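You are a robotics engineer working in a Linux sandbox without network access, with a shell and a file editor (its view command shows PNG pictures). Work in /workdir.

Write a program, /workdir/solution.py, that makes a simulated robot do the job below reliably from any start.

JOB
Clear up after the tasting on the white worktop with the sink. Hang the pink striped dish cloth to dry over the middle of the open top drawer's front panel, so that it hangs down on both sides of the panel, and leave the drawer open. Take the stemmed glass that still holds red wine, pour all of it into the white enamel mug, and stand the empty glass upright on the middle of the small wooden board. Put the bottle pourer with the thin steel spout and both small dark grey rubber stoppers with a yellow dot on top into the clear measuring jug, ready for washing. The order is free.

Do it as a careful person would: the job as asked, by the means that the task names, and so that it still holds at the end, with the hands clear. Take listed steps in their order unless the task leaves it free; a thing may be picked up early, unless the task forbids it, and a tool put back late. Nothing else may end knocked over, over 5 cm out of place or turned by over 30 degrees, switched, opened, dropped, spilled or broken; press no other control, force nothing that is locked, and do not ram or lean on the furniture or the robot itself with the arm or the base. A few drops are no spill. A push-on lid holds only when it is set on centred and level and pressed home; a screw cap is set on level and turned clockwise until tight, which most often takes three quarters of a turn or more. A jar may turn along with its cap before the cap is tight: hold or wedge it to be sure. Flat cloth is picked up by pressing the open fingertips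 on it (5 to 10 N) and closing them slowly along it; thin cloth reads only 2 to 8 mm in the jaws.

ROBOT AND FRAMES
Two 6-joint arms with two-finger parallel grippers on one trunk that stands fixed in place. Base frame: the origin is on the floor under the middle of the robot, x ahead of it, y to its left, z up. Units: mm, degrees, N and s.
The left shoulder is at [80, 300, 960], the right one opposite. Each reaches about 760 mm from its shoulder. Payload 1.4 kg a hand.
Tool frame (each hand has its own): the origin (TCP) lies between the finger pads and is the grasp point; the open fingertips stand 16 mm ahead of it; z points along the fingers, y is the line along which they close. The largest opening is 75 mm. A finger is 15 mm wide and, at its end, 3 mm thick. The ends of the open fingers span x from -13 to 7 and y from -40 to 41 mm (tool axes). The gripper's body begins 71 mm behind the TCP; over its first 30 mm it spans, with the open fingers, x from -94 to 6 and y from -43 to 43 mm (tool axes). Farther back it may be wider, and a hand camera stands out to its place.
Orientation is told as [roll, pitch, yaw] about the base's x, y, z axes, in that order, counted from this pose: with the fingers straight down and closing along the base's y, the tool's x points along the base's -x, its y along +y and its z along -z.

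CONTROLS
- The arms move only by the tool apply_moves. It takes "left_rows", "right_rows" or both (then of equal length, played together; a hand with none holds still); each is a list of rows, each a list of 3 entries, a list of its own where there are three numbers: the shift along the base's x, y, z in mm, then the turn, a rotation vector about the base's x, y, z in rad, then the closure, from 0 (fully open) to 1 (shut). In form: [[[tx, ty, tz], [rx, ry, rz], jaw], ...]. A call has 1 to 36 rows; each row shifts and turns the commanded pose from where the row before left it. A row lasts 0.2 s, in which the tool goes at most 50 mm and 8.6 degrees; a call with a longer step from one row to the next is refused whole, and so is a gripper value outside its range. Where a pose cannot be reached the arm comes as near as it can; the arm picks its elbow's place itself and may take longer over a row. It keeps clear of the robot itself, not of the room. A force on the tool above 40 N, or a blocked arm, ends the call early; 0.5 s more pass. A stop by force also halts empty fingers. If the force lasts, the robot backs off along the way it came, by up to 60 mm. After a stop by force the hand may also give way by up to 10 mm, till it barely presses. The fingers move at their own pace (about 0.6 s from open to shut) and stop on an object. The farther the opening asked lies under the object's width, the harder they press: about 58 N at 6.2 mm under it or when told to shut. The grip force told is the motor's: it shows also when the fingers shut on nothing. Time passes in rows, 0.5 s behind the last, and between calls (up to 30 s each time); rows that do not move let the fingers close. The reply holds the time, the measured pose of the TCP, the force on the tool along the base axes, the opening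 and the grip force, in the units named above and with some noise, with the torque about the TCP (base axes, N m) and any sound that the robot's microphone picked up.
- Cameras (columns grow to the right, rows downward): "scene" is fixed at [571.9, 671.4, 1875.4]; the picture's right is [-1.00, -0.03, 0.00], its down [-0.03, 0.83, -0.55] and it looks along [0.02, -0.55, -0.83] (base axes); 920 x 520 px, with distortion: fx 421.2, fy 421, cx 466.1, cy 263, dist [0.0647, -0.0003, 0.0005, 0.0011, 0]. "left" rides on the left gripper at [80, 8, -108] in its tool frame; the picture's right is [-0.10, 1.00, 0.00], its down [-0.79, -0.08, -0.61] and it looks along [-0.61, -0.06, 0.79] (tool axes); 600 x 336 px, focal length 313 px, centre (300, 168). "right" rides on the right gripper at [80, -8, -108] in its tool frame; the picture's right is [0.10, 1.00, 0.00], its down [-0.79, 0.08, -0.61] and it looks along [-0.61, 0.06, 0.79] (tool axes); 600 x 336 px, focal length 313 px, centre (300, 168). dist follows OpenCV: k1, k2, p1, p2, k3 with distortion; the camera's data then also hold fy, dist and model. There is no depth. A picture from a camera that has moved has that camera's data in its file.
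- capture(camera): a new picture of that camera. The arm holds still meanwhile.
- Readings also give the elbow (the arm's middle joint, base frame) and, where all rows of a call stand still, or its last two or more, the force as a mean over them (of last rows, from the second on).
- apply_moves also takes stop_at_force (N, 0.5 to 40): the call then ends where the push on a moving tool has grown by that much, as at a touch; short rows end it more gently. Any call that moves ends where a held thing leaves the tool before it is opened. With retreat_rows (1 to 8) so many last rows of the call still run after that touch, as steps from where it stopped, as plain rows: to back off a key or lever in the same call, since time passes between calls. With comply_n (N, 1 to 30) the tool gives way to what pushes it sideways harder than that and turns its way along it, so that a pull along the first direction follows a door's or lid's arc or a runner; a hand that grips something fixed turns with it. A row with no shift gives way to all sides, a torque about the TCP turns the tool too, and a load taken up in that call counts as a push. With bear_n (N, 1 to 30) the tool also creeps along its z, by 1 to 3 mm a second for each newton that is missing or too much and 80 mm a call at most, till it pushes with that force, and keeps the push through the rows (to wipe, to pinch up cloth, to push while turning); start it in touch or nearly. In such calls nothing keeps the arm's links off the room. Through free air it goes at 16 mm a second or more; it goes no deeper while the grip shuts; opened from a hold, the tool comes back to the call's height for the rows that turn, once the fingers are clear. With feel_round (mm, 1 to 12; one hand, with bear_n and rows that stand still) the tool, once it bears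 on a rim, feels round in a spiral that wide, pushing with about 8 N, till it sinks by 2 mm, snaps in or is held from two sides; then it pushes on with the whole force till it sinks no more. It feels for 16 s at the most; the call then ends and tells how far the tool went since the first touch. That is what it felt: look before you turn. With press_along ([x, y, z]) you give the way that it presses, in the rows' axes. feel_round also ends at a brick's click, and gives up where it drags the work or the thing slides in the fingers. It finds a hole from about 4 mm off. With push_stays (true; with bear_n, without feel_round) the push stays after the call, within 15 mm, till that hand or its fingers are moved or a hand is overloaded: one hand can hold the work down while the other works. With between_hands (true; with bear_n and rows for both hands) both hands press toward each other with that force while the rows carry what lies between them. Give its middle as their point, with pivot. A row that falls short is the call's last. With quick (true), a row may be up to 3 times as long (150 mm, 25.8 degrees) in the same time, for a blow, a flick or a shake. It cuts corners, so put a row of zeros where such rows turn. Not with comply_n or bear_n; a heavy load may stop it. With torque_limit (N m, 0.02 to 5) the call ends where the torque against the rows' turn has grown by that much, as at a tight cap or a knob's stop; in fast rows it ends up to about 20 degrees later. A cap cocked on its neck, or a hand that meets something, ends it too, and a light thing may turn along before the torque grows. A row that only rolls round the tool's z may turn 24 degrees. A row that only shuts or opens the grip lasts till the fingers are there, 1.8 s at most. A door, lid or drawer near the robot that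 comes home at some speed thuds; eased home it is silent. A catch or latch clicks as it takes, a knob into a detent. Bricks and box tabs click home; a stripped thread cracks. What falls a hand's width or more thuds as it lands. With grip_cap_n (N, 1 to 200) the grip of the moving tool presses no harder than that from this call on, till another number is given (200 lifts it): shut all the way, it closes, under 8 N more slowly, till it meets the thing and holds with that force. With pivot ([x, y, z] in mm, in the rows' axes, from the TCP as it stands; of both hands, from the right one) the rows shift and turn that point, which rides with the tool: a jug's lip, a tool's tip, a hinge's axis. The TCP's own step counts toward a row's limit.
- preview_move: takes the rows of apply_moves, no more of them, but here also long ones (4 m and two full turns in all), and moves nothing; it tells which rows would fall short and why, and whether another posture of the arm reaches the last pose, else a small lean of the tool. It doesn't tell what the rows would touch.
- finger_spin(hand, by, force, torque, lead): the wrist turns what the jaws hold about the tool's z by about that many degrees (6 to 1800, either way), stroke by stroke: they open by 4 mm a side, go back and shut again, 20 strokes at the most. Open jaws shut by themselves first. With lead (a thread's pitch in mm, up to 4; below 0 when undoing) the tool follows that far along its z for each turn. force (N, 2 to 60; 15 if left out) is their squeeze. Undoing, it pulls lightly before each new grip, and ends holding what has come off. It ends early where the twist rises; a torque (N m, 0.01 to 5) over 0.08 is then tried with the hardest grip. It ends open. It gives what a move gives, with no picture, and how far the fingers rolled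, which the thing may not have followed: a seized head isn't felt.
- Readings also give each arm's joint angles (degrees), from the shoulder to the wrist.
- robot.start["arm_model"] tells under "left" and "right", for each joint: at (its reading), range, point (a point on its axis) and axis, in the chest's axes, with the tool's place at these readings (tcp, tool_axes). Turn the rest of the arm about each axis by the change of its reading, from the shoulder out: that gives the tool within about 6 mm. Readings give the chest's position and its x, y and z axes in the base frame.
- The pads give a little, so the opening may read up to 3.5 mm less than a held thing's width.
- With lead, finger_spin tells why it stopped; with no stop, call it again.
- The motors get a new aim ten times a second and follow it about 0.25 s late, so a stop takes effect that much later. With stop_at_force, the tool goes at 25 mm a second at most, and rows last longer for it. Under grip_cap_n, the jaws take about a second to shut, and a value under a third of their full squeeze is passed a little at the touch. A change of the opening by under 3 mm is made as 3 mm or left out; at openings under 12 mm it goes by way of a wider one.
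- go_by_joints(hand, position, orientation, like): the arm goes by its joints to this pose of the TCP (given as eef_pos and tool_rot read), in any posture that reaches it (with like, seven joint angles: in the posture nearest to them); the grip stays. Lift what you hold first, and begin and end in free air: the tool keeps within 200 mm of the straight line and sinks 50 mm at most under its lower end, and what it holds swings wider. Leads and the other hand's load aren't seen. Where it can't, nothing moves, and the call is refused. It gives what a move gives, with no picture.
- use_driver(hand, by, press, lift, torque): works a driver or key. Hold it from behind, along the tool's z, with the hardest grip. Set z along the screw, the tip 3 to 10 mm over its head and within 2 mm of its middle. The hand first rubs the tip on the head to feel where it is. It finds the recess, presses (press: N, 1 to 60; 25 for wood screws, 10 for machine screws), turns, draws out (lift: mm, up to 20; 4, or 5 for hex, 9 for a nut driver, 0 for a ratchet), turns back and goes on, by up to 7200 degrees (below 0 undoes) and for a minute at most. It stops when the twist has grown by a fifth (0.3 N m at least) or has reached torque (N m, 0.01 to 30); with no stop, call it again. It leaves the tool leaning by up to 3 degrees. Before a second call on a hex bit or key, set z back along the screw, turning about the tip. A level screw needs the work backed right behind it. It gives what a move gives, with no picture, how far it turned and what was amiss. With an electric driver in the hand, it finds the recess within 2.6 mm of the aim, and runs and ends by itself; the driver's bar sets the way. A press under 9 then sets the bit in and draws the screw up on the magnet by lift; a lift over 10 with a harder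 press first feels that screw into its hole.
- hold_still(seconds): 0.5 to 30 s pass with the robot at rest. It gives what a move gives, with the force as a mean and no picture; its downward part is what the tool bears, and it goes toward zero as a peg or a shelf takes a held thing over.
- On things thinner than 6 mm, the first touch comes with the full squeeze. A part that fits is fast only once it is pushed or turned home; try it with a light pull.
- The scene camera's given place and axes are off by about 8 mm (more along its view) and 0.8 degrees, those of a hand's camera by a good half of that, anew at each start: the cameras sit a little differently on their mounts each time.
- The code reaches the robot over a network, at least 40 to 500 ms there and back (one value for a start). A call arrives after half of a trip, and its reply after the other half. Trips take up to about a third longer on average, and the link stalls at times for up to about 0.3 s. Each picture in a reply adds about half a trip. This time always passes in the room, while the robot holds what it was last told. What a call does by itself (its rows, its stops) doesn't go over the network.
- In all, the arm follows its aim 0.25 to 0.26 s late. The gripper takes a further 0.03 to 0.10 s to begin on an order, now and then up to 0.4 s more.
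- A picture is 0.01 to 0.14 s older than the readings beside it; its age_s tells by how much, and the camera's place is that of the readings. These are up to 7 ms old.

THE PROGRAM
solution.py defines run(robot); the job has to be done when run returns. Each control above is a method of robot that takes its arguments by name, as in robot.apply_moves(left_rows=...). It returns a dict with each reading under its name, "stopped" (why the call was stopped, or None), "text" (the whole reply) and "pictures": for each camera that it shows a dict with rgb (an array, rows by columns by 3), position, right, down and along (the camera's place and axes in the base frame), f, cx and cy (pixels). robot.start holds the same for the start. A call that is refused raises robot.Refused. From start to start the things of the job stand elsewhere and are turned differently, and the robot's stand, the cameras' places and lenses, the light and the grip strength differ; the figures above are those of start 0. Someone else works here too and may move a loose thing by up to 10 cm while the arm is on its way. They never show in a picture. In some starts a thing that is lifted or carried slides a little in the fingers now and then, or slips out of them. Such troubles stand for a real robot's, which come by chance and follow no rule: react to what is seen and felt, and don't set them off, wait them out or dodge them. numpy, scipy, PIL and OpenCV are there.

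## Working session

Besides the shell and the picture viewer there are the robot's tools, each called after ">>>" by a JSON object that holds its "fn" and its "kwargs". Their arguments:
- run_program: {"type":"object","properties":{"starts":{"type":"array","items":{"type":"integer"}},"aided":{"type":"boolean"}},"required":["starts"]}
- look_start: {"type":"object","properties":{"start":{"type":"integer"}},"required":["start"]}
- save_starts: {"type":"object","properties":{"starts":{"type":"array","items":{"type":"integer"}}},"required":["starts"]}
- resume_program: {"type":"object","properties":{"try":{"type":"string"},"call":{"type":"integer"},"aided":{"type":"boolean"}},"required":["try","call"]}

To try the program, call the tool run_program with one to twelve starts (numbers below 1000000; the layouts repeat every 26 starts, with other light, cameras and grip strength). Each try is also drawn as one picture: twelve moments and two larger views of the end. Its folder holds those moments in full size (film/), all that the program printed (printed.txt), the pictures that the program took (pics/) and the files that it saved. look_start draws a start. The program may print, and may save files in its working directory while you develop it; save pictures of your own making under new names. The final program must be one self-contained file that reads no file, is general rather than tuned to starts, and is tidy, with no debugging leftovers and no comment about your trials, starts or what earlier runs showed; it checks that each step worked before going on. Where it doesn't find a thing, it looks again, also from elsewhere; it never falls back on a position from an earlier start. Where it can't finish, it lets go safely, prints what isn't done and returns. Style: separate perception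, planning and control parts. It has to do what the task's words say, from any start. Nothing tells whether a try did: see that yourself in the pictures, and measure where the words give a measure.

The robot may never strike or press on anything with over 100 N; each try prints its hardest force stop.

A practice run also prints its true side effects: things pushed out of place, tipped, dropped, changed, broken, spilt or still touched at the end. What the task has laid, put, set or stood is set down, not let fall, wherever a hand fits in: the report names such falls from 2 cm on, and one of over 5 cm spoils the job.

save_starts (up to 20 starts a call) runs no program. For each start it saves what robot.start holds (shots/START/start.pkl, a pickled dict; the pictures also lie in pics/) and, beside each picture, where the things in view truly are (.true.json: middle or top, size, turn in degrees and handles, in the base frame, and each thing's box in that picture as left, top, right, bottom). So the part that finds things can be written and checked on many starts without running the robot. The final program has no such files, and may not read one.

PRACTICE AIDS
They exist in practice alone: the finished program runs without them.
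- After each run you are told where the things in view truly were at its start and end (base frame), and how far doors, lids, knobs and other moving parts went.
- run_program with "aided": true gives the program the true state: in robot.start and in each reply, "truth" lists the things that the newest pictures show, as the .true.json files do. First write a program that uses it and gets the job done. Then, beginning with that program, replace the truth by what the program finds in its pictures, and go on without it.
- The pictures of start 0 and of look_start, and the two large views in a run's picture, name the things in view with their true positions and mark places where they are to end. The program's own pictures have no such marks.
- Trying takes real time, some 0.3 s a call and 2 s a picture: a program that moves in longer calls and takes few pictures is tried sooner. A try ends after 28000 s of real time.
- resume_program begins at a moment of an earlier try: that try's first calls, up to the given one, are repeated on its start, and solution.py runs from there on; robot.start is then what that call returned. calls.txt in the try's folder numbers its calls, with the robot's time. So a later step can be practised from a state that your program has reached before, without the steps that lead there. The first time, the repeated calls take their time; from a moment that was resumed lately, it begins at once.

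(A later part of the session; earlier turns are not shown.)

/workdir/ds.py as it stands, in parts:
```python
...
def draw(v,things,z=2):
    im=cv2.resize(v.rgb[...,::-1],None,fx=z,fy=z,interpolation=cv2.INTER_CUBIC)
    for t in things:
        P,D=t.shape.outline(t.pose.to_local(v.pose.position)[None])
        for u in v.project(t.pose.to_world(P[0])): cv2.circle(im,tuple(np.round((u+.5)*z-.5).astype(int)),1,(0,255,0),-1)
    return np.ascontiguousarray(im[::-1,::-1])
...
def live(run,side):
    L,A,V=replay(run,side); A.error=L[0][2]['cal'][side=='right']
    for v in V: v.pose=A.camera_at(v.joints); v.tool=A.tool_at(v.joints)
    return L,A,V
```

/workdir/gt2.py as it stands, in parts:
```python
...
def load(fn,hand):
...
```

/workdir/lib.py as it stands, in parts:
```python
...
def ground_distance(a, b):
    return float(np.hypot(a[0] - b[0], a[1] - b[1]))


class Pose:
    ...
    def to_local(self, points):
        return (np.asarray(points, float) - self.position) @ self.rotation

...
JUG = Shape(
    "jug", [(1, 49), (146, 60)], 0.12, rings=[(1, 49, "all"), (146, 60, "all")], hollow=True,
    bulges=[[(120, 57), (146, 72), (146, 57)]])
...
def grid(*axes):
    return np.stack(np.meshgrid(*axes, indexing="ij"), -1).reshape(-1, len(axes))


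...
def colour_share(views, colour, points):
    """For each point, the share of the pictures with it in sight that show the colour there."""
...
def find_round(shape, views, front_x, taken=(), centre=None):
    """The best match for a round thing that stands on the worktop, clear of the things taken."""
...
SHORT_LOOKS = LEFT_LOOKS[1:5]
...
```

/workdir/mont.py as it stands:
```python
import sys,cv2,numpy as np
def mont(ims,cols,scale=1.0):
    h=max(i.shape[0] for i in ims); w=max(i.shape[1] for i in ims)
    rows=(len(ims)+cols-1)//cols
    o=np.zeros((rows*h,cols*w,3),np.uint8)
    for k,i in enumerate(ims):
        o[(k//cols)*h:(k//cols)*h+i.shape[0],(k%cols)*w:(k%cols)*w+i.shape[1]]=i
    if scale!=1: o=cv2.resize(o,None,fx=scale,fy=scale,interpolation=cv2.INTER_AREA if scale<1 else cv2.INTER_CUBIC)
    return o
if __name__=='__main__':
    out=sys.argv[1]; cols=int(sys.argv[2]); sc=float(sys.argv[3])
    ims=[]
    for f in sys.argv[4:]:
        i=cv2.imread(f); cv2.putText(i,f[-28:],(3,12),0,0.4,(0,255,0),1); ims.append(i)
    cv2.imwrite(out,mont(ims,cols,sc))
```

>>> {"fn": "run_program", "kwargs": {"starts": [208,209,210,211,212,213,215,216], "aided": true}}

```text
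start 208: the program ran to its end; ended at 555 s after 275 calls; force stops 0; side effects: spilled 23 ml or g; something was spilt; picture: runs/014_start208/film.png
truly, at the start (base frame, mm): dish cloth middle [721.0, -199.0, 911.0], its own corners [[563.0, -354.0, 907.0], [865.0, -357.0, 911.0], [873.0, -53.0, 911.0], [571.0, -51.0, 910.0]], 100% lying open; used tasting glass middle [650.0, 200.0, 986.0], turned 0.0 degrees; enamel mug middle [785.0, 190.0, 950.0], turned 0.0 degrees; wooden box lid middle [717.0, 27.0, 915.0], turned 168.0 degrees; vacuum stopper middle [610.0, 280.0, 927.0], turned 0.0 degrees; measuring jug middle [626.0, 475.0, 984.0], turned 90.0 degrees; vacuum stopper middle [610.0, 340.0, 927.0], turned 0.0 degrees; bottle pourer middle [687.0, 310.0, 948.0], turned 0.0 degrees; top drawer middle [674.0, -209.0, 787.0], slid to 150.0 (shut 0.0, open 475.0); opened wine bottle middle [355.0, -665.0, 1030.0], turned 180.0 degrees; opened wine bottle middle [245.0, -665.0, 1030.0], turned 180.0 degrees
truly, at the end (base frame, mm): dish cloth middle [464.0, -214.0, 823.0], its own corners [[432.0, -244.0, 743.0], [521.0, -313.0, 768.0], [528.0, -178.0, 768.0], [420.0, -83.0, 773.0]], 27% lying open; used tasting glass middle [715.0, 31.0, 996.0], turned -18.0 degrees; enamel mug middle [785.0, 190.0, 950.0], turned 0.0 degrees; wooden box lid middle [718.0, 28.0, 915.0], turned 169.0 degrees; vacuum stopper middle [638.0, 461.0, 931.0], turned -14.0 degrees; measuring jug middle [626.0, 475.0, 984.0], turned 90.0 degrees; vacuum stopper middle [610.0, 340.0, 927.0], turned 0.0 degrees; bottle pourer middle [683.0, 318.0, 948.0], turned 3.0 degrees; opened wine bottle middle [355.0, -665.0, 1030.0], turned 180.0 degrees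; opened wine bottle middle [245.0, -665.0, 1030.0], turned 180.0 degrees; top drawer middle [674.0, -209.0, 787.0], slid to 150.0 (shut 0.0, open 475.0)
truly, parts that move: top drawer slides from 0 (shut) to 475 (open) mm: 150 at the start, 150 to 150 on the way, 150 at the end; kettle switch turns from 0 (shut) to 14 (open) degrees: 0 at the start, 0 to 0 on the way, 0 at the end; spray bottle trigger turns from 0 (shut) to 20 (open) degrees: -0 at the start, -0 to -0 on the way, -0 at the end; tap spout turns from 0 (shut) to 60 (open) degrees: 0 at the start, 0 to 0 on the way, 0 at the end
  [stopped] 55 stopped in row 7 (left hand): the held thing left the tool; the commanded pose is now the measured one
Trouble: the left hand was stopped: stopped in row 7 (left hand): the held thing left the tool; the commanded pose is now the measured one.
Trouble: the fingers did not close on the pourer.
Trouble: the fingers did not close on the pourer.
Trouble: the fingers did not close on the pourer.
Trouble: the fingers did not close on the pourer.
Not done: putting the pourer and the stoppers into the jug.

start 209: the program ran to its end; ended at 349 s after 170 calls; force stops 0; side effects: none; picture: runs/014_start209/film.png
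truly, at the start (base frame, mm): dish cloth middle [721.0, -199.0, 911.0], its own corners [[563.0, -354.0, 907.0], [865.0, -357.0, 911.0], [873.0, -53.0, 911.0], [571.0, -51.0, 910.0]], 100% lying open; used tasting glass middle [650.0, 200.0, 986.0], turned 0.0 degrees; enamel mug middle [785.0, 190.0, 950.0], turned 0.0 degrees; wooden box lid middle [649.0, 60.0, 915.0], turned 176.0 degrees; vacuum stopper middle [610.0, 280.0, 927.0], turned 0.0 degrees; measuring jug middle [626.0, 475.0, 984.0], turned 90.0 degrees; vacuum stopper middle [610.0, 340.0, 927.0], turned 0.0 degrees; bottle pourer middle [687.0, 310.0, 948.0], turned 0.0 degrees; top drawer middle [674.0, -209.0, 787.0], slid to 150.0 (shut 0.0, open 475.0); opened wine bottle middle [355.0, -665.0, 1030.0], turned 180.0 degrees; opened wine bottle middle [245.0, -665.0, 1030.0], turned 180.0 degrees
truly, at the end (base frame, mm): dish cloth middle [463.0, -227.0, 819.0], its own corners [[421.0, -341.0, 730.0], [524.0, -300.0, 768.0], [545.0, -175.0, 768.0], [437.0, -147.0, 757.0]], 26% lying open; used tasting glass middle [647.0, 59.0, 996.0], turned -13.0 degrees; enamel mug middle [785.0, 190.0, 950.0], turned 0.0 degrees; wooden box lid middle [649.0, 60.0, 915.0], turned 176.0 degrees; vacuum stopper middle [650.0, 471.0, 932.0], turned -14.0 degrees; measuring jug middle [626.0, 475.0, 984.0], turned 90.0 degrees; vacuum stopper middle [619.0, 483.0, 932.0], turned 5.0 degrees; bottle pourer middle [625.0, 451.0, 951.0], turned -107.0 degrees; opened wine bottle middle [355.0, -665.0, 1030.0], turned 180.0 degrees; opened wine bottle middle [245.0, -665.0, 1030.0], turned 180.0 degrees; top drawer middle [674.0, -209.0, 787.0], slid to 150.0 (shut 0.0, open 475.0)
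truly, parts that move: top drawer slides from 0 (shut) to 475 (open) mm: 150 at the start, 150 to 150 on the way, 150 at the end; kettle switch turns from 0 (shut) to 14 (open) degrees: 0 at the start, 0 to 0 on the way, 0 at the end; spray bottle trigger turns from 0 (shut) to 20 (open) degrees: -0 at the start, -0 to -0 on the way, -0 at the end; tap spout turns from 0 (shut) to 60 (open) degrees: 0 at the start, 0 to 0 on the way, 0 at the end
  [note] 110 heard: thud
The job is done.

start 210: the program ran to its end; ended at 379 s after 184 calls; force stops 0; side effects: none; picture: runs/014_start210/film.png
truly, at the start (base frame, mm): dish cloth middle [721.0, -199.0, 911.0], its own corners [[563.0, -354.0, 907.0], [865.0, -357.0, 911.0], [873.0, -53.0, 911.0], [571.0, -51.0, 910.0]], 100% lying open; used tasting glass middle [650.0, 200.0, 986.0], turned 0.0 degrees; enamel mug middle [785.0, 190.0, 950.0], turned 0.0 degrees; wooden box lid middle [713.0, 52.0, 915.0], turned 180.0 degrees; vacuum stopper middle [610.0, 280.0, 927.0], turned 0.0 degrees; measuring jug middle [626.0, 475.0, 984.0], turned 90.0 degrees; vacuum stopper middle [610.0, 340.0, 927.0], turned 0.0 degrees; bottle pourer middle [687.0, 310.0, 948.0], turned 0.0 degrees; top drawer middle [674.0, -209.0, 787.0], slid to 150.0 (shut 0.0, open 475.0); opened wine bottle middle [355.0, -665.0, 1030.0], turned 180.0 degrees; opened wine bottle middle [245.0, -665.0, 1030.0], turned 180.0 degrees
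truly, at the end (base frame, mm): dish cloth middle [461.0, -214.0, 822.0], its own corners [[435.0, -253.0, 728.0], [507.0, -309.0, 774.0], [523.0, -176.0, 768.0], [432.0, -149.0, 763.0]], 26% lying open; used tasting glass middle [712.0, 52.0, 996.0], turned -12.0 degrees; enamel mug middle [785.0, 190.0, 950.0], turned 0.0 degrees; wooden box lid middle [713.0, 52.0, 915.0], turned 180.0 degrees; vacuum stopper middle [626.0, 485.0, 931.0], turned -75.0 degrees; measuring jug middle [626.0, 474.0, 984.0], turned 90.0 degrees; vacuum stopper middle [656.0, 456.0, 932.0], turned 18.0 degrees; bottle pourer middle [605.0, 461.0, 950.0], turned 98.0 degrees; opened wine bottle middle [355.0, -665.0, 1030.0], turned 180.0 degrees; opened wine bottle middle [245.0, -665.0, 1030.0], turned 180.0 degrees; top drawer middle [674.0, -209.0, 787.0], slid to 150.0 (shut 0.0, open 475.0)
truly, parts that move: top drawer slides from 0 (shut) to 475 (open) mm: 150 at the start, 150 to 150 on the way, 150 at the end; kettle switch turns from 0 (shut) to 14 (open) degrees: 0 at the start, 0 to 0 on the way, 0 at the end; second drawer slides from 0 (shut) to 475 (open) mm: 0 at the start, 0 to 0 on the way, 0 at the end; spray bottle trigger turns from 0 (shut) to 20 (open) degrees: -0 at the start, -0 to -0 on the way, -0 at the end; tap spout turns from 0 (shut) to 60 (open) degrees: 0 at the start, 0 to 0 on the way, 0 at the end; tap lever turns from 0 (shut) to 40 (open) degrees: 0 at the start, 0 to 0 on the way, 0 at the end
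  [note] 119 heard: thud
  [note] 149 heard: thud
The job is done.

start 211: the program ran to its end; ended at 362 s after 173 calls; force stops 0; side effects: none; picture: runs/014_start211/film.png
truly, at the start (base frame, mm): dish cloth middle [721.0, -199.0, 911.0], its own corners [[563.0, -354.0, 907.0], [865.0, -357.0, 911.0], [873.0, -53.0, 911.0], [571.0, -51.0, 910.0]], 100% lying open; used tasting glass middle [650.0, 200.0, 986.0], turned 0.0 degrees; enamel mug middle [785.0, 190.0, 950.0], turned 0.0 degrees; wooden box lid middle [705.0, 46.0, 915.0], turned 80.0 degrees; vacuum stopper middle [610.0, 280.0, 927.0], turned 0.0 degrees; measuring jug middle [626.0, 475.0, 984.0], turned 90.0 degrees; vacuum stopper middle [610.0, 340.0, 927.0], turned 0.0 degrees; bottle pourer middle [687.0, 310.0, 948.0], turned 0.0 degrees; top drawer middle [674.0, -209.0, 787.0], slid to 150.0 (shut 0.0, open 475.0); opened wine bottle middle [355.0, -665.0, 1030.0], turned 180.0 degrees; opened wine bottle middle [245.0, -665.0, 1030.0], turned 180.0 degrees
truly, at the end (base frame, mm): dish cloth middle [461.0, -210.0, 821.0], its own corners [[426.0, -337.0, 720.0], [517.0, -286.0, 770.0], [534.0, -154.0, 768.0], [413.0, -100.0, 742.0]], 26% lying open; used tasting glass middle [705.0, 43.0, 996.0], turned -13.0 degrees; enamel mug middle [785.0, 190.0, 950.0], turned 0.0 degrees; wooden box lid middle [705.0, 46.0, 915.0], turned 80.0 degrees; vacuum stopper middle [640.0, 478.0, 932.0], turned -31.0 degrees; measuring jug middle [626.0, 474.0, 984.0], turned 90.0 degrees; vacuum stopper middle [625.0, 433.0, 935.0], turned -27.0 degrees; bottle pourer middle [606.0, 482.0, 934.0], turned 174.0 degrees; opened wine bottle middle [355.0,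 -665.0, 1030.0], turned 180.0 degrees; opened wine bottle middle [245.0, -665.0, 1030.0], turned 180.0 degrees; top drawer middle [674.0, -209.0, 787.0], slid to 150.0 (shut 0.0, open 475.0)
truly, parts that move: top drawer slides from 0 (shut) to 475 (open) mm: 150 at the start, 150 to 150 on the way, 150 at the end; kettle switch turns from 0 (shut) to 14 (open) degrees: 0 at the start, 0 to 0 on the way, 0 at the end; second drawer slides from 0 (shut) to 475 (open) mm: 0 at the start, 0 to 0 on the way, 0 at the end; spray bottle trigger turns from 0 (shut) to 20 (open) degrees: -0 at the start, -0 to -0 on the way, -0 at the end; tap spout turns from 0 (shut) to 60 (open) degrees: 0 at the start, 0 to 0 on the way, 0 at the end; tap lever turns from 0 (shut) to 40 (open) degrees: 0 at the start, 0 to 0 on the way, 0 at the end
  [note] 114 heard: thud
The job is done.

start 212: the program ran to its end; ended at 370 s after 175 calls; force stops 0; side effects: none; picture: runs/014_start212/film.png
truly, at the start (base frame, mm): dish cloth middle [721.0, -199.0, 911.0], its own corners [[563.0, -354.0, 907.0], [865.0, -357.0, 911.0], [873.0, -53.0, 911.0], [571.0, -51.0, 910.0]], 100% lying open; used tasting glass middle [650.0, 200.0, 986.0], turned 0.0 degrees; enamel mug middle [785.0, 190.0, 950.0], turned 0.0 degrees; wooden box lid middle [675.0, 41.0, 915.0], turned 0.0 degrees; vacuum stopper middle [610.0, 280.0, 927.0], turned 0.0 degrees; measuring jug middle [626.0, 475.0, 984.0], turned 90.0 degrees; vacuum stopper middle [610.0, 340.0, 927.0], turned 0.0 degrees; bottle pourer middle [687.0, 310.0, 948.0], turned 0.0 degrees; top drawer middle [674.0, -209.0, 787.0], slid to 150.0 (shut 0.0, open 475.0); opened wine bottle middle [355.0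, -665.0, 1030.0], turned 180.0 degrees; opened wine bottle middle [245.0, -665.0, 1030.0], turned 180.0 degrees
truly, at the end (base frame, mm): dish cloth middle [460.0, -225.0, 816.0], its own corners [[414.0, -322.0, 709.0], [499.0, -322.0, 777.0], [532.0, -164.0, 768.0], [419.0, -98.0, 737.0]], 25% lying open; used tasting glass middle [668.0, 44.0, 996.0], turned -18.0 degrees; enamel mug middle [785.0, 190.0, 950.0], turned 0.0 degrees; wooden box lid middle [675.0, 41.0, 915.0], turned 0.0 degrees; vacuum stopper middle [639.0, 471.0, 933.0], turned -52.0 degrees; measuring jug middle [626.0, 475.0, 984.0], turned 90.0 degrees; vacuum stopper middle [606.0, 455.0, 932.0], turned -99.0 degrees; bottle pourer middle [617.0, 490.0, 951.0], turned 98.0 degrees; opened wine bottle middle [355.0, -665.0, 1030.0], turned 180.0 degrees; opened wine bottle middle [245.0, -665.0, 1030.0], turned 180.0 degrees; top drawer middle [674.0, -209.0, 787.0], slid to 150.0 (shut 0.0, open 475.0)
truly, parts that move: top drawer slides from 0 (shut) to 475 (open) mm: 150 at the start, 150 to 150 on the way, 150 at the end; kettle switch turns from 0 (shut) to 14 (open) degrees: 0 at the start, 0 to 0 on the way, 0 at the end; second drawer slides from 0 (shut) to 475 (open) mm: 0 at the start, 0 to 0 on the way, 0 at the end; spray bottle trigger turns from 0 (shut) to 20 (open) degrees: -0 at the start, -0 to -0 on the way, -0 at the end; tap spout turns from 0 (shut) to 60 (open) degrees: 0 at the start, 0 to 0 on the way, 0 at the end
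  [note] 117 heard: thud
The job is done.

start 213: the program ran to its end; ended at 354 s after 164 calls; force stops 0; side effects: none; picture: runs/014_start213/film.png
truly, at the start (base frame, mm): dish cloth middle [721.0, -199.0, 911.0], its own corners [[563.0, -354.0, 907.0], [865.0, -357.0, 911.0], [873.0, -53.0, 911.0], [571.0, -51.0, 910.0]], 100% lying open; used tasting glass middle [650.0, 200.0, 986.0], turned 0.0 degrees; enamel mug middle [785.0, 190.0, 950.0], turned 0.0 degrees; wooden box lid middle [653.0, 54.0, 915.0], turned 169.0 degrees; vacuum stopper middle [610.0, 280.0, 927.0], turned 0.0 degrees; measuring jug middle [626.0, 475.0, 984.0], turned 90.0 degrees; vacuum stopper middle [610.0, 340.0, 927.0], turned 0.0 degrees; bottle pourer middle [687.0, 310.0, 948.0], turned 0.0 degrees; top drawer middle [674.0, -209.0, 787.0], slid to 150.0 (shut 0.0, open 475.0); opened wine bottle middle [355.0, -665.0, 1030.0], turned 180.0 degrees; opened wine bottle middle [245.0, -665.0, 1030.0], turned 180.0 degrees
truly, at the end (base frame, mm): dish cloth middle [462.0, -214.0, 817.0], its own corners [[420.0, -342.0, 725.0], [518.0, -299.0, 768.0], [542.0, -143.0, 768.0], [420.0, -83.0, 744.0]], 28% lying open; used tasting glass middle [651.0, 50.0, 996.0], turned -14.0 degrees; enamel mug middle [785.0, 190.0, 950.0], turned 0.0 degrees; wooden box lid middle [653.0, 54.0, 915.0], turned 169.0 degrees; vacuum stopper middle [652.0, 445.0, 932.0], turned 70.0 degrees; measuring jug middle [626.0, 475.0, 984.0], turned 90.0 degrees; vacuum stopper middle [649.0, 477.0, 936.0], turned -41.0 degrees; bottle pourer middle [617.0, 445.0, 934.0], turned -5.0 degrees; opened wine bottle middle [355.0, -665.0, 1030.0], turned 180.0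 degrees; opened wine bottle middle [245.0, -665.0, 1030.0], turned 180.0 degrees; top drawer middle [674.0, -209.0, 787.0], slid to 150.0 (shut 0.0, open 475.0)
truly, parts that move: top drawer slides from 0 (shut) to 475 (open) mm: 150 at the start, 150 to 150 on the way, 150 at the end; kettle switch turns from 0 (shut) to 14 (open) degrees: 0 at the start, 0 to 0 on the way, 0 at the end; second drawer slides from 0 (shut) to 475 (open) mm: 0 at the start, 0 to 0 on the way, 0 at the end; spray bottle trigger turns from 0 (shut) to 20 (open) degrees: -0 at the start, -0 to -0 on the way, -0 at the end; tap spout turns from 0 (shut) to 60 (open) degrees: 0 at the start, 0 to 0 on the way, 0 at the end
  [note] 108 heard: thud
  [note] 129 heard: thud
The job is done.

start 215: the program ran to its end; ended at 339 s after 165 calls; force stops 0; side effects: none; picture: runs/014_start215/film.png
truly, at the start (base frame, mm): dish cloth middle [721.0, -199.0, 911.0], its own corners [[563.0, -354.0, 907.0], [865.0, -357.0, 911.0], [873.0, -53.0, 911.0], [571.0, -51.0, 910.0]], 100% lying open; used tasting glass middle [650.0, 200.0, 986.0], turned 0.0 degrees; enamel mug middle [785.0, 190.0, 950.0], turned 0.0 degrees; wooden box lid middle [704.0, 34.0, 915.0], turned -20.0 degrees; vacuum stopper middle [610.0, 280.0, 927.0], turned 0.0 degrees; measuring jug middle [626.0, 475.0, 984.0], turned 90.0 degrees; vacuum stopper middle [610.0, 340.0, 927.0], turned 0.0 degrees; bottle pourer middle [687.0, 310.0, 948.0], turned 0.0 degrees; top drawer middle [674.0, -209.0, 787.0], slid to 150.0 (shut 0.0, open 475.0); opened wine bottle middle [355.0, -665.0, 1030.0], turned 180.0 degrees; opened wine bottle middle [245.0, -665.0, 1030.0], turned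 180.0 degrees
truly, at the end (base frame, mm): dish cloth middle [463.0, -216.0, 822.0], its own corners [[420.0, -353.0, 731.0], [522.0, -307.0, 768.0], [524.0, -177.0, 768.0], [425.0, -169.0, 774.0]], 27% lying open; used tasting glass middle [702.0, 34.0, 996.0], turned -18.0 degrees; enamel mug middle [785.0, 190.0, 950.0], turned 0.0 degrees; wooden box lid middle [704.0, 34.0, 915.0], turned -20.0 degrees; vacuum stopper middle [644.0, 438.0, 932.0], turned 96.0 degrees; measuring jug middle [626.0, 475.0, 984.0], turned 90.0 degrees; vacuum stopper middle [636.0, 486.0, 933.0], turned -28.0 degrees; bottle pourer middle [627.0, 442.0, 938.0], turned 36.0 degrees; opened wine bottle middle [355.0, -665.0, 1030.0], turned 180.0 degrees; opened wine bottle middle [245.0, -665.0, 1030.0], turned 180.0 degrees; top drawer middle [674.0, -209.0, 787.0], slid to 150.0 (shut 0.0, open 475.0)
truly, parts that move: top drawer slides from 0 (shut) to 475 (open) mm: 150 at the start, 150 to 150 on the way, 150 at the end; kettle switch turns from 0 (shut) to 14 (open) degrees: 0 at the start, 0 to 0 on the way, 0 at the end; spray bottle trigger turns from 0 (shut) to 20 (open) degrees: -0 at the start, -0 to -0 on the way, -0 at the end; tap spout turns from 0 (shut) to 60 (open) degrees: 0 at the start, 0 to 0 on the way, 0 at the end
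  [note] 110 heard: thud
The job is done.

start 216: the program ran to its end; ended at 396 s after 192 calls; force stops 0; side effects: none; picture: runs/014_start216/film.png
truly, at the start (base frame, mm): dish cloth middle [721.0, -199.0, 911.0], its own corners [[563.0, -354.0, 907.0], [865.0, -357.0, 911.0], [873.0, -53.0, 911.0], [571.0, -51.0, 910.0]], 100% lying open; used tasting glass middle [650.0, 200.0, 986.0], turned 0.0 degrees; enamel mug middle [785.0, 190.0, 950.0], turned 0.0 degrees; wooden box lid middle [682.0, 42.0, 915.0], turned 90.0 degrees; vacuum stopper middle [610.0, 280.0, 927.0], turned 0.0 degrees; measuring jug middle [626.0, 475.0, 984.0], turned 90.0 degrees; vacuum stopper middle [610.0, 340.0, 927.0], turned 0.0 degrees; bottle pourer middle [687.0, 310.0, 948.0], turned 0.0 degrees; top drawer middle [674.0, -209.0, 787.0], slid to 150.0 (shut 0.0, open 475.0); opened wine bottle middle [355.0, -665.0, 1030.0], turned 180.0 degrees; opened wine bottle middle [245.0, -665.0, 1030.0], turned 180.0 degrees
truly, at the end (base frame, mm): dish cloth middle [465.0, -213.0, 821.0], its own corners [[427.0, -343.0, 727.0], [536.0, -309.0, 768.0], [531.0, -160.0, 768.0], [432.0, -144.0, 772.0]], 29% lying open; used tasting glass middle [678.0, 39.0, 996.0], turned -13.0 degrees; enamel mug middle [785.0, 190.0, 950.0], turned 0.0 degrees; wooden box lid middle [682.0, 42.0, 915.0], turned 90.0 degrees; vacuum stopper middle [629.0, 457.0, 933.0], turned 21.0 degrees; measuring jug middle [626.0, 475.0, 984.0], turned 90.0 degrees; vacuum stopper middle [616.0, 489.0, 931.0], turned 122.0 degrees; bottle pourer middle [641.0, 431.0, 978.0], turned 18.0 degrees; opened wine bottle middle [355.0, -665.0, 1030.0], turned 180.0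 degrees; opened wine bottle middle [245.0, -665.0, 1030.0], turned 180.0 degrees; top drawer middle [674.0, -209.0, 787.0], slid to 150.0 (shut 0.0, open 475.0)
truly, parts that move: top drawer slides from 0 (shut) to 475 (open) mm: 150 at the start, 150 to 150 on the way, 150 at the end; kettle switch turns from 0 (shut) to 14 (open) degrees: 0 at the start, 0 to 0 on the way, 0 at the end; second drawer slides from 0 (shut) to 475 (open) mm: 0 at the start, 0 to 0 on the way, 0 at the end; spray bottle trigger turns from 0 (shut) to 20 (open) degrees: -0 at the start, -0 to -0 on the way, -0 at the end; tap spout turns from 0 (shut) to 60 (open) degrees: 0 at the start, 0 to 0 on the way, 0 at the end
Trouble: the glass is no longer where it was found.
  [note] 127 heard: thud
The job is done.
```

```bash
cd /workdir && cat runs/014_start208/detail.txt | cut -c1-230 | head -90; python3 - <<'EOF'
import pickle
L=pickle.load(open('/workdir/runs/014_start208/log.pkl','rb'))
for i in range(50,75):
    n,k,r=L[i]
    t=[(t['centre'],{k:v for k,v in t.items() if k not in('name','centre','box')}) for t in (r.get('truth') or []) if 'glass' in t['name']]
    print(i,n,len(k.get('left_rows',[])),r.get('time'),r.get('left_eef_pos'),r.get('left_width'),r.get('left_finger_force'),t if n=='capture' else '')
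print(L[55][2]['text'])
EOF
```

```text
 #27 get_bearings 577.0 [ 473.  -207.3  878. ] glass[650. 200. 910.]0.16 mug[768. 189. 910.]0.16 board[717.  28. 910.]0.43 stopper[611. 339. 910.]0.42 stopper[610. 280. 910.]0.39 pourer[687. 310. 910.]0.29 jug[629. 459. 910.]0.23
 #39 set_opening 2.0 err [ 0.1 -1.5  0.8]
 #44 set_opening 60.0 err [ 0.4 -1.1 -0.1]
 #47 hanging_cloth (190.0, 4.0)
 #50 sight glass [ 0.4  0.1 -1.7] 0.30
 #52 sight glass [ 0.8  0.7 -2.1] 0.28
 #54 set_opening 62.8 err [-0.1 -0.7  1.3]
 #59 sight_in_hand 1.00 [0. 0. 0.] 0
 #60 is_in_place mug True
 #76 move err [ 1.5  1.2 -6.8] at [ 759.  139. 1074.] e64
 #78 move err [ 1.6  0.2 -9.8] at [ 759.  142. 1082.] e64
 #80 move err [ 1.9  0.3 -7.4] at [ 760.  145. 1084.] e64
 #82 move err [ 2.3  0.9 -9.7] at [ 760.  149. 1091.] e64
 #92 move err [ 6.1  2.9 29.3] at [ 716.   28. 1044.] e54
 #93 sight_in_hand 1.00 [0. 0. 0.] 0
 #94 is_in_place board True
 #95 move err [ 6.   2.6 29.2] at [ 716.   28. 1044.] e54
 #96 move err [ 4.8  2.5 55.3] at [ 719.   27. 1017.] e57
 #98 set_opening 74.8 err [ -1.3  -2.5 -23.7]
 #99 move err [ -2.7  -1.4 -21.8] at [ 649.   55. 1023.] e89
 #102 move err [  1.4  -1.5 -13.9] at [ 440.  440. 1070.] e79
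 #109 survey glass[717.  32. 920.]0.13 jug[627. 458. 910.]0.21 mug[766. 189. 910.]0.21 board[718.  29. 910.]0.45 stopper[610. 339. 910.]0.42 stopper[610. 279. 910.]0.40 pourer[687. 309. 910.]0.29
 #113 sight stopper [0.  1.7 0.6] 0.36
 #115 set_opening 23.2 err [3.7 1.9 3. ]
 #118 is_in_place jug True
 #125 move err [-2.9 -0.6 19.5] at [ 632.  462. 1111.] e42
 #132 move err [-1.7  0.1 25.3] at [ 632.  462. 1074.] e33
 #133 move err [ 1.   0.6 21.5] at [ 632.  462. 1050.] e18
 #134 set_opening 40.8 err [ 0.9  0.9 21.5]
 #142 move err [-2.8 -0.4 22.2] at [ 632.  462. 1111.] e42
 #150 survey glass[717.  32. 920.]0.13 jug[629. 458. 910.]0.21 mug[767. 189. 910.]0.21 board[718.  28. 910.]0.45 stopper[611. 339. 910.]0.41 pourer[688. 309. 910.]0.32
 #157 move err [ 2.5 -0.  14.6] at [656. 309. 970.] e55
 #158 sight pourer [0.2 0.5 0.6] 0.26
 #165 move err [ 3.7  0.7 22.1] at [688. 310. 940.] e39
 #166 set_opening 7.0 err [ 3.7  0.6 22.8]
 #167 set_opening 52.0 err [ 3.8  0.5 23. ]
 #168 move err [ 3.4  0.4 17.8] at [656. 309. 971.] e53
 #180 survey glass[717.  32. 920.]0.13 jug[630. 459. 910.]0.23 mug[768. 188. 910.]0.19 board[718.  28. 910.]0.47 stopper[611. 339. 910.]0.41 pourer[688. 311. 910.]0.31
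 #188 survey glass[717.  32. 920.]0.13 jug[629. 458. 910.]0.21 mug[771. 188. 910.]0.21 board[717.  29. 910.]0.46 stopper[611. 339. 910.]0.41 pourer[688. 311. 910.]0.32
 #191 sight pourer [0.2 3.4 0.2] 0.27
 #198 move err [ 2.8 -0.3 26. ] at [688. 314. 939.] e40
 #199 set_opening 7.2 err [ 2.6 -1.3 22. ]
 #200 set_opening 52.0 err [ 3.1 -0.6 21.4]
 #201 move err [ 1.2 -0.5 16.3] at [656. 314. 971.] e54
 #213 survey glass[717.  32. 920.]0.13 jug[630. 459. 910.]0.23 mug[766. 188. 910.]0.19 board[718.  28. 910.]0.46 stopper[611. 339. 910.]0.39 pourer[684. 315. 910.]0.31
 #221 survey glass[717.  32. 920.]0.13 jug[629. 459. 910.]0.20 mug[762. 190. 910.]0.20 board[717.  29. 910.]0.45 stopper[610. 339. 910.]0.41 pourer[684. 315. 910.]0.31
 #224 sight pourer [0.3 0.5 1.1] 0.29
 #231 move err [ 1.8 -0.3 20.2] at [685. 315. 940.] e44
 #232 set_opening 6.8 err [ 3.4 -0.7 25.2]
 #233 set_opening 52.4 err [ 3.3  0.1 25.1]
 #234 move err [ 0.2  0.7 16.6] at [652. 314. 971.] e56
 #246 survey glass[717.  32. 920.]0.13 jug[630. 459. 910.]0.23 mug[768. 188. 910.]0.20 board[718.  29. 910.]0.46 stopper[611. 339. 910.]0.41 pourer[684. 315. 910.]0.32
 #254 survey glass[717.  32. 920.]0.13 jug[630. 459. 910.]0.21 mug[767. 188. 910.]0.21 board[718.  28. 910.]0.46 stopper[611. 339. 910.]0.42 pourer[686. 315. 910.]0.32
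 #262 sight pourer [-0.1  1.2 -0.5] 0.27
 #269 move err [ 2.6  0.7 20.8] at [686. 317. 938.] e43
 #270 set_opening 7.2 err [ 2.3  0.7 21.6]
 #271 set_opening 51.6 err [ 1.7  0.5 21.4]
 #272 move err [ 1.6  0.  17.8] at [653. 316. 970.] e56
50 capture 0 None None None None [([650.0, 200.0, 986.0], {'size': [68.0, 66.0, 152.0], 'yaw': 0.0, 'tilt': 0, 'foot_top_z': [910.0, 1062.0]})]
51 apply_moves 7 114.6 [610.6, 205.5, 1009.3] 75.0 0.1 
52 capture 0 None None None None [([650.0, 200.0, 986.0], {'size': [68.0, 66.0, 152.0], 'yaw': 0.0, 'tilt': 0, 'foot_top_z': [910.0, 1062.0]})]
53 apply_moves 9 117.7 [651.0, 198.9, 1009.4] 75.0 0.1 
54 apply_moves 3 119.6 [651.8, 199.3, 1009.6] 62.8 27.7 
55 apply_moves 9 122.3 [653.3, 200.6, 1068.2] 47.6 25.9 
56 apply_moves 0 123.9 [653.2, 200.2, 1068.3] 47.6 26.3 
57 apply_moves 22 132.2 [757.6, 135.3, 1065.5] 47.6 25.4 
58 apply_moves 5 133.9 [762.1, 131.7, 1067.7] 47.6 26.0 
59 capture 0 None None None None [([749.0, 93.0, 996.0], {'size': [68.0, 66.0, 152.0], 'yaw': -9.0, 'tilt': 30, 'foot_top_z': [913.0, 1079.0]})]
60 capture 0 None None None None [([749.0, 93.0, 996.0], {'size': [68.0, 66.0, 152.0], 'yaw': -9.0, 'tilt': 30, 'foot_top_z': [913.0, 1079.0]})]
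61 apply_moves 14 138.7 [758.4, 121.3, 1037.3] 47.6 25.9 
62 apply_moves 5 140.4 [758.6, 121.5, 1037.5] 47.6 25.7 
63 apply_moves 5 142.1 [758.5, 121.7, 1037.0] 47.6 25.9 
64 apply_moves 5 143.7 [758.8, 122.3, 1037.3] 47.6 25.7 
65 apply_moves 5 145.4 [758.7, 122.3, 1037.3] 47.6 25.9 
66 apply_moves 5 147.1 [758.7, 122.3, 1037.3] 47.6 25.7 
67 apply_moves 5 148.8 [758.7, 122.3, 1037.2] 47.6 26.2 
68 apply_moves 9 151.4 [757.0, 123.7, 1038.5] 47.6 26.0 
69 hold_still 0 152.9 [757.0, 123.7, 1038.4] 47.6 26.0 
70 apply_moves 9 155.4 [756.2, 124.9, 1042.3] 47.6 26.0 
71 hold_still 0 156.9 [756.2, 125.0, 1042.4] 47.6 26.0 
72 apply_moves 9 159.4 [755.9, 128.2, 1055.4] 47.6 25.7 
73 hold_still 0 160.9 [755.9, 128.6, 1055.1] 47.6 25.2 
74 apply_moves 9 163.4 [756.3, 132.6, 1062.3] 47.6 25.8 
time: 122.3
left_eef_pos: [653.3, 200.6, 1068.2]
left_tool_rot: [54.9, -85.1, -65.2]
left_force: [-3.3, 0.4, -0.9]
left_ft_torque: [0.0, -0.1, 0.04]
left_width: 47.6
left_finger_force: 25.9
left_joint angles: [9.7, 23.2, 0.0, 98.7, -29.1, 89.4, -4.1]
left_elbow: [182.1, 278.9, 1203.0]
right_eef_pos: [491.5, -158.3, 1061.6]
right_tool_rot: [0.3, -43.1, 41.5]
right_force: [-0.4, 0.8, -0.7]
right_ft_torque: [0.0, -0.03, -0.01]
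right_width: 75.0
right_finger_force: 0.0
right_joint angles: [13.2, 14.9, 0.0, 76.2, 49.6, 70.8, -21.5]
right_elbow: [146.2, -280.1, 1215.1]
left joints allow a turn about the tool's z of: [110.0, -120.0]
chest position: [0.1, 0.1, 959.9]
chest axes: [[1.0, 0.0, 0.0], [0.0, 1.0, 0.0], [0.0, 0.0, 1.0]]
stopped in row 7 (left hand): the held thing left the tool; the commanded pose is now the measured one
```

View /workdir/runs/014_start208/film.png

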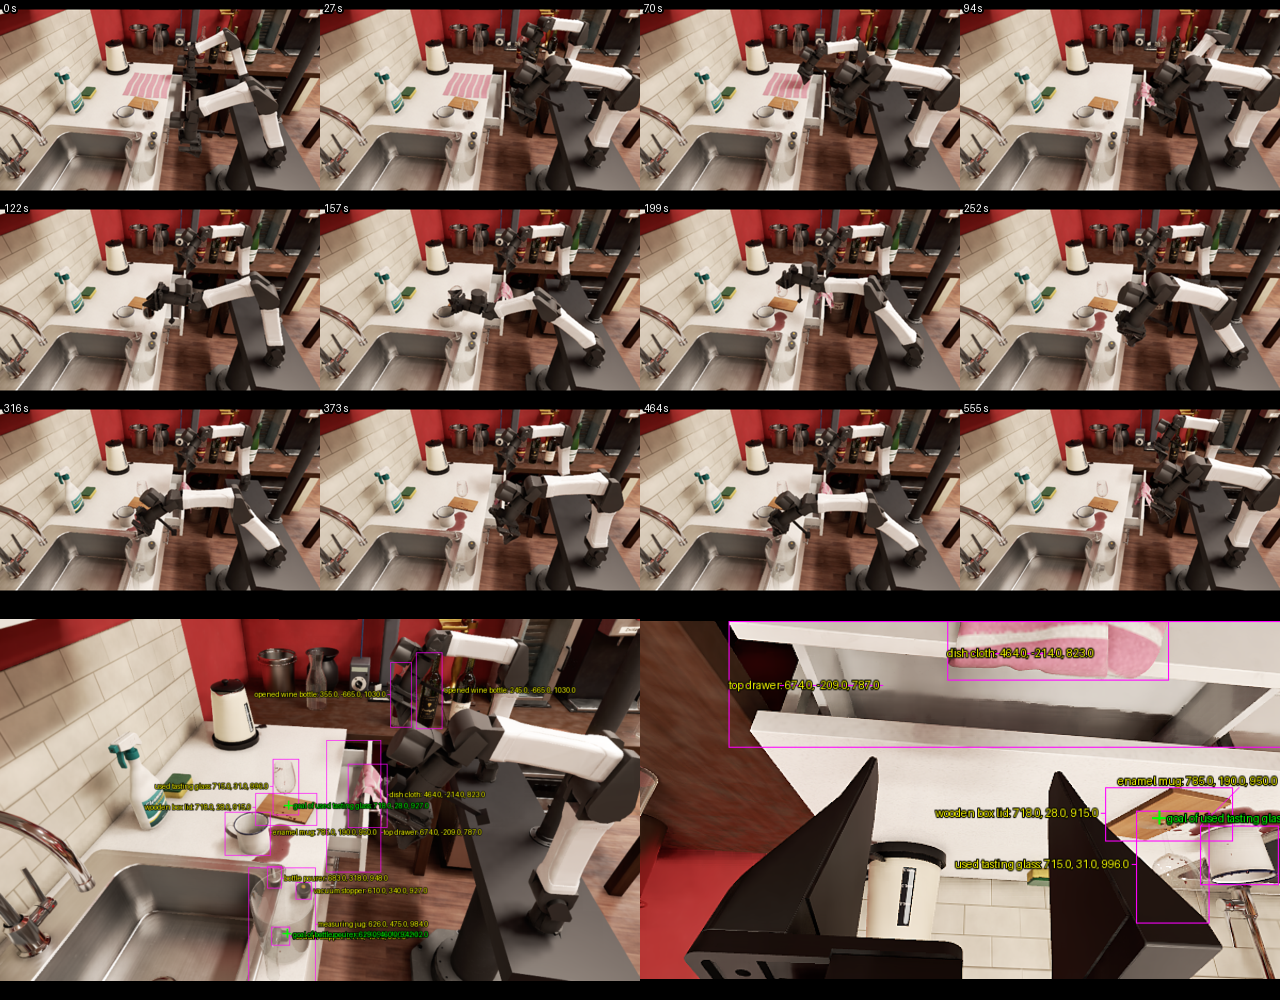

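```bash
cd /workdir && cat > slides.py <<'EOF'
from ds import *
for run in sys.argv[1:]:
    L,A,V=live(run,'left'); s=run[5:]
    for v in V:
        if 5<v.width<68 and abs(v.width-52)>1:
            c=[(np.linalg.norm(np.array(t['centre'])-v.tool.position),t) for t in v.truth if any(w in t['name'] for w in('glass','stopper','pourer'))]
            if not c: continue
            d,t=min(c,key=lambda x:x[0])
            if d<90: s+=' | %s w%.1f %s t%d'%(t['name'].split()[-1][:2],v.width,v.tool.to_local(t['centre']).round().astype(int),t['tilt'])
    print(s)
EOF
python3 slides.py runs/014_*; grep -n "sight glass\|get_bear\|sight_in" runs/014_start216/detail.txt | cut -c1-200; grep -h "move err" runs/014_start2{09,10,11,12,13,15,16}/detail.txt | cut -c1-90 | head -50
```

```text
014_start208 | gl w47.6 [81 -2 -2] t30 | gl w47.4 [78  0 -3] t0 | st w22.8 [10  0  8] t10
014_start209 | gl w62.7 [23 -1  0] t1 | gl w62.9 [22  0  0] t30 | gl w62.7 [24  0  0] t0 | st w23.0 [ 9 -1  8] t8 | po w30.8 [-5 -1 -6] t17 | st w22.5 [11  0  6] t26
014_start210 | gl w62.4 [25 -3  0] t1 | gl w62.4 [22 -5 -1] t30 | gl w62.2 [26 -4  0] t0 | st w22.8 [ 8 -1  8] t9 | po w30.8 [-11   0  -6] t14 | st w23.2 [ 6 -1  7] t26
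014_start211 | gl w62.4 [26 -2 -2] t1 | gl w62.4 [22 -5 -3] t30 | gl w62.3 [25 -4 -3] t0 | st w22.7 [12 -1  7] t13 | po w30.8 [-5  0 -3] t16 | st w23.0 [13 -1  3] t30
014_start212 | gl w61.8 [28  1 -1] t1 | gl w61.8 [27  2 -2] t31 | gl w60.3 [29 -1 -3] t1 | gl w60.3 [28 -1 -2] t4 | st w22.6 [11 -1  7] t8 | po w30.7 [ 0  0 -5] t18 | st w22.9 [12  0  4] t26
014_start213 | gl w63.2 [21 -2  2] t1 | gl w63.2 [20 -2  1] t30 | gl w63.2 [21 -4  2] t0 | st w22.8 [6 0 9] t14 | po w30.8 [-7  0 -5] t17 | st w23.2 [ 6 -1  6] t26
014_start215 | gl w63.6 [22 -3  2] t1 | gl w63.6 [21 -4  1] t30 | gl w62.1 [23 -5 -1] t2 | st w23.0 [7 0 9] t13 | po w30.8 [-7  0 -3] t14 | st w23.1 [5 0 7] t30
014_start216 | gl w63.0 [21 -3  4] t1 | gl w63.0 [21 -3  4] t31 | gl w62.8 [21 -2  5] t1 | st w22.8 [ 6 -1  8] t14 | po w30.6 [-14  -3  -8] t15 | st w22.8 [ 4 -3  8] t31
1: #27 get_bearings 574.0 [ 468. -204.  878.] glass[645. 201. 910.]0.16 mug[761. 189. 910.]0.14 board[678.  43. 910.]0.39 stopper[606. 340. 910.]0.39 stopper[606. 281. 910.]0.38 pourer[682. 311. 910.]
5: #50 sight glass [ 1.5  1.  -5.5] 0.28
6: #52 sight glass [ 2.9  3.7 -6.1] 0.22
8: #67 sight glass [ 2.1  4.3 -5.1] 0.25
9: #69 sight glass [ 3.   4.2 -5.4] 0.19
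11: #73 sight_in_hand 1.00 [0. 0. 0.] 0
12: #77 sight_in_hand 1.00 [0. 0. 0.] 0
16: #100 sight_in_hand 1.00 [0. 0. 0.] 0
 #68 move err [  1.4  -1.2 -10.3] at [ 760.  134. 1075.] e60
 #70 move err [  1.4  -1.3 -11.3] at [ 760.  138. 1082.] e60
 #72 move err [  1.7  -1.4 -11.3] at [ 761.  142. 1090.] e59
 #74 move err [  1.7  -0.1 -10.9] at [ 761.  145. 1096.] e59
 #77 move err [  0.2   1.1 -12.9] at [ 764.  134. 1066.] e50
 #74 move err [ 0.1  0.8 -7.7] at [ 775.  242. 1074.] e70
 #76 move err [ 0.9 -0.7 -8.4] at [ 775.  238. 1081.] e69
 #78 move err [  1.2  -0.7 -10.1] at [ 774.  235. 1089.] e69
 #80 move err [ 1.5 -0.6 -9.5] at [ 773.  232. 1095.] e69
 #82 move err [ 1.4  0.3 -9.3] at [ 773.  229. 1102.] e68
 #70 move err [  1.    0.1 -10.9] at [ 780.  243. 1074.] e72
 #72 move err [ 0.9  0.3 -9.5] at [ 779.  239. 1081.] e72
 #74 move err [  1.1  -0.3 -12.6] at [ 778.  236. 1089.] e72
 #76 move err [  0.6  -0.1 -11.3] at [ 778.  233. 1095.] e71
 #78 move err [  0.8   0.  -12.8] at [ 777.  230. 1102.] e71
 #81 move err [ 0.2  0.3 -8.2] at [ 784.  241. 1087.] e59
 #66 move err [ -0.2  -1.7 -13. ] at [ 762.  129. 1063.] e64
 #68 move err [  0.3  -1.1 -12.1] at [ 762.  135. 1072.] e64
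 #70 move err [  1.3  -0.7 -12.7] at [ 763.  138. 1082.] e63
 #72 move err [  1.2  -0.1 -10.4] at [ 763.  142. 1086.] e63
 #74 move err [  1.3  -0.4 -10.3] at [ 764.  145. 1093.] e63
 #76 move err [  1.1  -1.3 -10.5] at [ 764.  148. 1099.] e62
 #79 move err [ 0.1  0.3 -8.5] at [ 766.  134. 1067.] e53
 #65 move err [-0.3 -0.8 -7.3] at [ 758.  130. 1063.] e63
 #67 move err [ 0.6  0.1 -8.2] at [ 758.  135. 1076.] e63
 #69 move err [ 0.6  0.3 -7.9] at [ 758.  139. 1082.] e63
 #71 move err [ 0.6  0.2 -9.3] at [ 759.  143. 1090.] e62
 #73 move err [ 0.6  0.7 -8.3] at [ 759.  146. 1093.] e62
 #76 move err [ -0.3  -0.1 -10.6] at [ 762.  135. 1067.] e53
 #37 move err [1.8 0.1 7.2] at [ 604. -198.  924.] e54
 #67 move err [ -0.6  -0.8 -11.4] at [ 754.  136. 1074.] e74
 #69 move err [ 0.1 -0.4 -9.7] at [ 755.  139. 1081.] e74
 #71 move err [  0.   -0.6 -10.2] at [ 755.  143. 1089.] e73
 #73 move err [ 0.5 -0.4 -9.1] at [ 755.  145. 1095.] e73
 #76 move err [-1.6  0.1 -8. ] at [ 758.  136. 1067.] e65
 #90 move err [ 1.  -0.3 -7.3] at [ 750.  144. 1088.] e72
 #95 move err [ 0.6  1.2 -7.7] at [ 753.  137. 1067.] e64
 #133 move err [-0.2 -0.9 -8.5] at [ 470.  350. 1030.] e89
```

```bash
cd /workdir && cat > e23.py <<'EOF'
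from ds import *
ims=[]
for run in sorted(glob.glob('runs/01[34]_*')):
    L,A,V=live(run,'left'); s=run[5:]
    groups=[]
    for i in range(len(V)-3):
        if all(np.linalg.norm(V[i+k].tool.position-SHORT_LOOKS[k].position)<20 for k in range(4)): groups.append(V[i:i+4])
    for g in groups[1:]:
        jug=find_round(JUG,g,577.)
        T=[t for t in g[0].truth if any(w in t['name'] for w in('stopper','pourer')) and ground_distance(t['centre'],jug.foot)<55]
        P=jug.foot+grid(np.arange(-48,49,3.),np.arange(-48,49,3.),[12.,20.,28.,45.]); P=P[np.hypot(*(P-jug.foot)[:,:2].T)<46]
        out=[]
        for c in('dark',):
            sh=colour_share(g,c,P[None])[0]; out.append('%.2f/%.2f'%(sh.mean(),(sh>0.9).mean()))
        s+=' | %d %s'%(len(T),' '.join(out))
        if run.endswith(('216','211')): ims.append(np.hstack([draw(v,[],1)[:,150:450] if k<2 else draw(v,[],1)[:,:300] for k,v in enumerate(g[:3])]))
    print(s)
cv2.imwrite('v/a.png',mont(ims,2,0.8))
EOF
python3 e23.py
```

```text
013_start202 | 0 0.01/0.00 | 1 0.22/0.10 | 2 0.20/0.07 | 3 0.34/0.15
013_start205 | 0 0.03/0.00 | 1 0.15/0.03 | 2 0.18/0.04 | 3 0.32/0.10
013_start206 | 0 0.00/0.00 | 1 0.22/0.11 | 2 0.21/0.08 | 3 0.32/0.13
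013_start207 | 0 0.04/0.00 | 1 0.23/0.11 | 2 0.23/0.06 | 3 0.39/0.17
014_start208 | 0 0.00/0.00 | 1 0.17/0.06 | 1 0.17/0.06 | 1 0.17/0.06 | 1 0.18/0.07 | 1 0.17/0.07 | 1 0.17/0.06 | 1 0.17/0.06
014_start209 | 0 0.00/0.00 | 1 0.20/0.08 | 2 0.17/0.05 | 3 0.31/0.13
014_start210 | 0 0.01/0.00 | 1 0.22/0.11 | 2 0.16/0.05 | 3 0.33/0.10
014_start211 | 0 0.03/0.00 | 1 0.24/0.13 | 2 0.33/0.18 | 3 0.54/0.28
014_start212 | 0 0.01/0.00 | 1 0.22/0.12 | 2 0.32/0.16 | 3 0.42/0.24
014_start213 | 0 0.01/0.00 | 1 0.18/0.06 | 2 0.21/0.04 | 3 0.29/0.08
014_start215 | 0 0.00/0.00 | 1 0.15/0.04 | 2 0.23/0.08 | 3 0.35/0.14
014_start216 | 0 0.01/0.00 | 0 0.02/0.00 | 1 0.20/0.08 | 2 0.27/0.10 | 3 0.44/0.22
```

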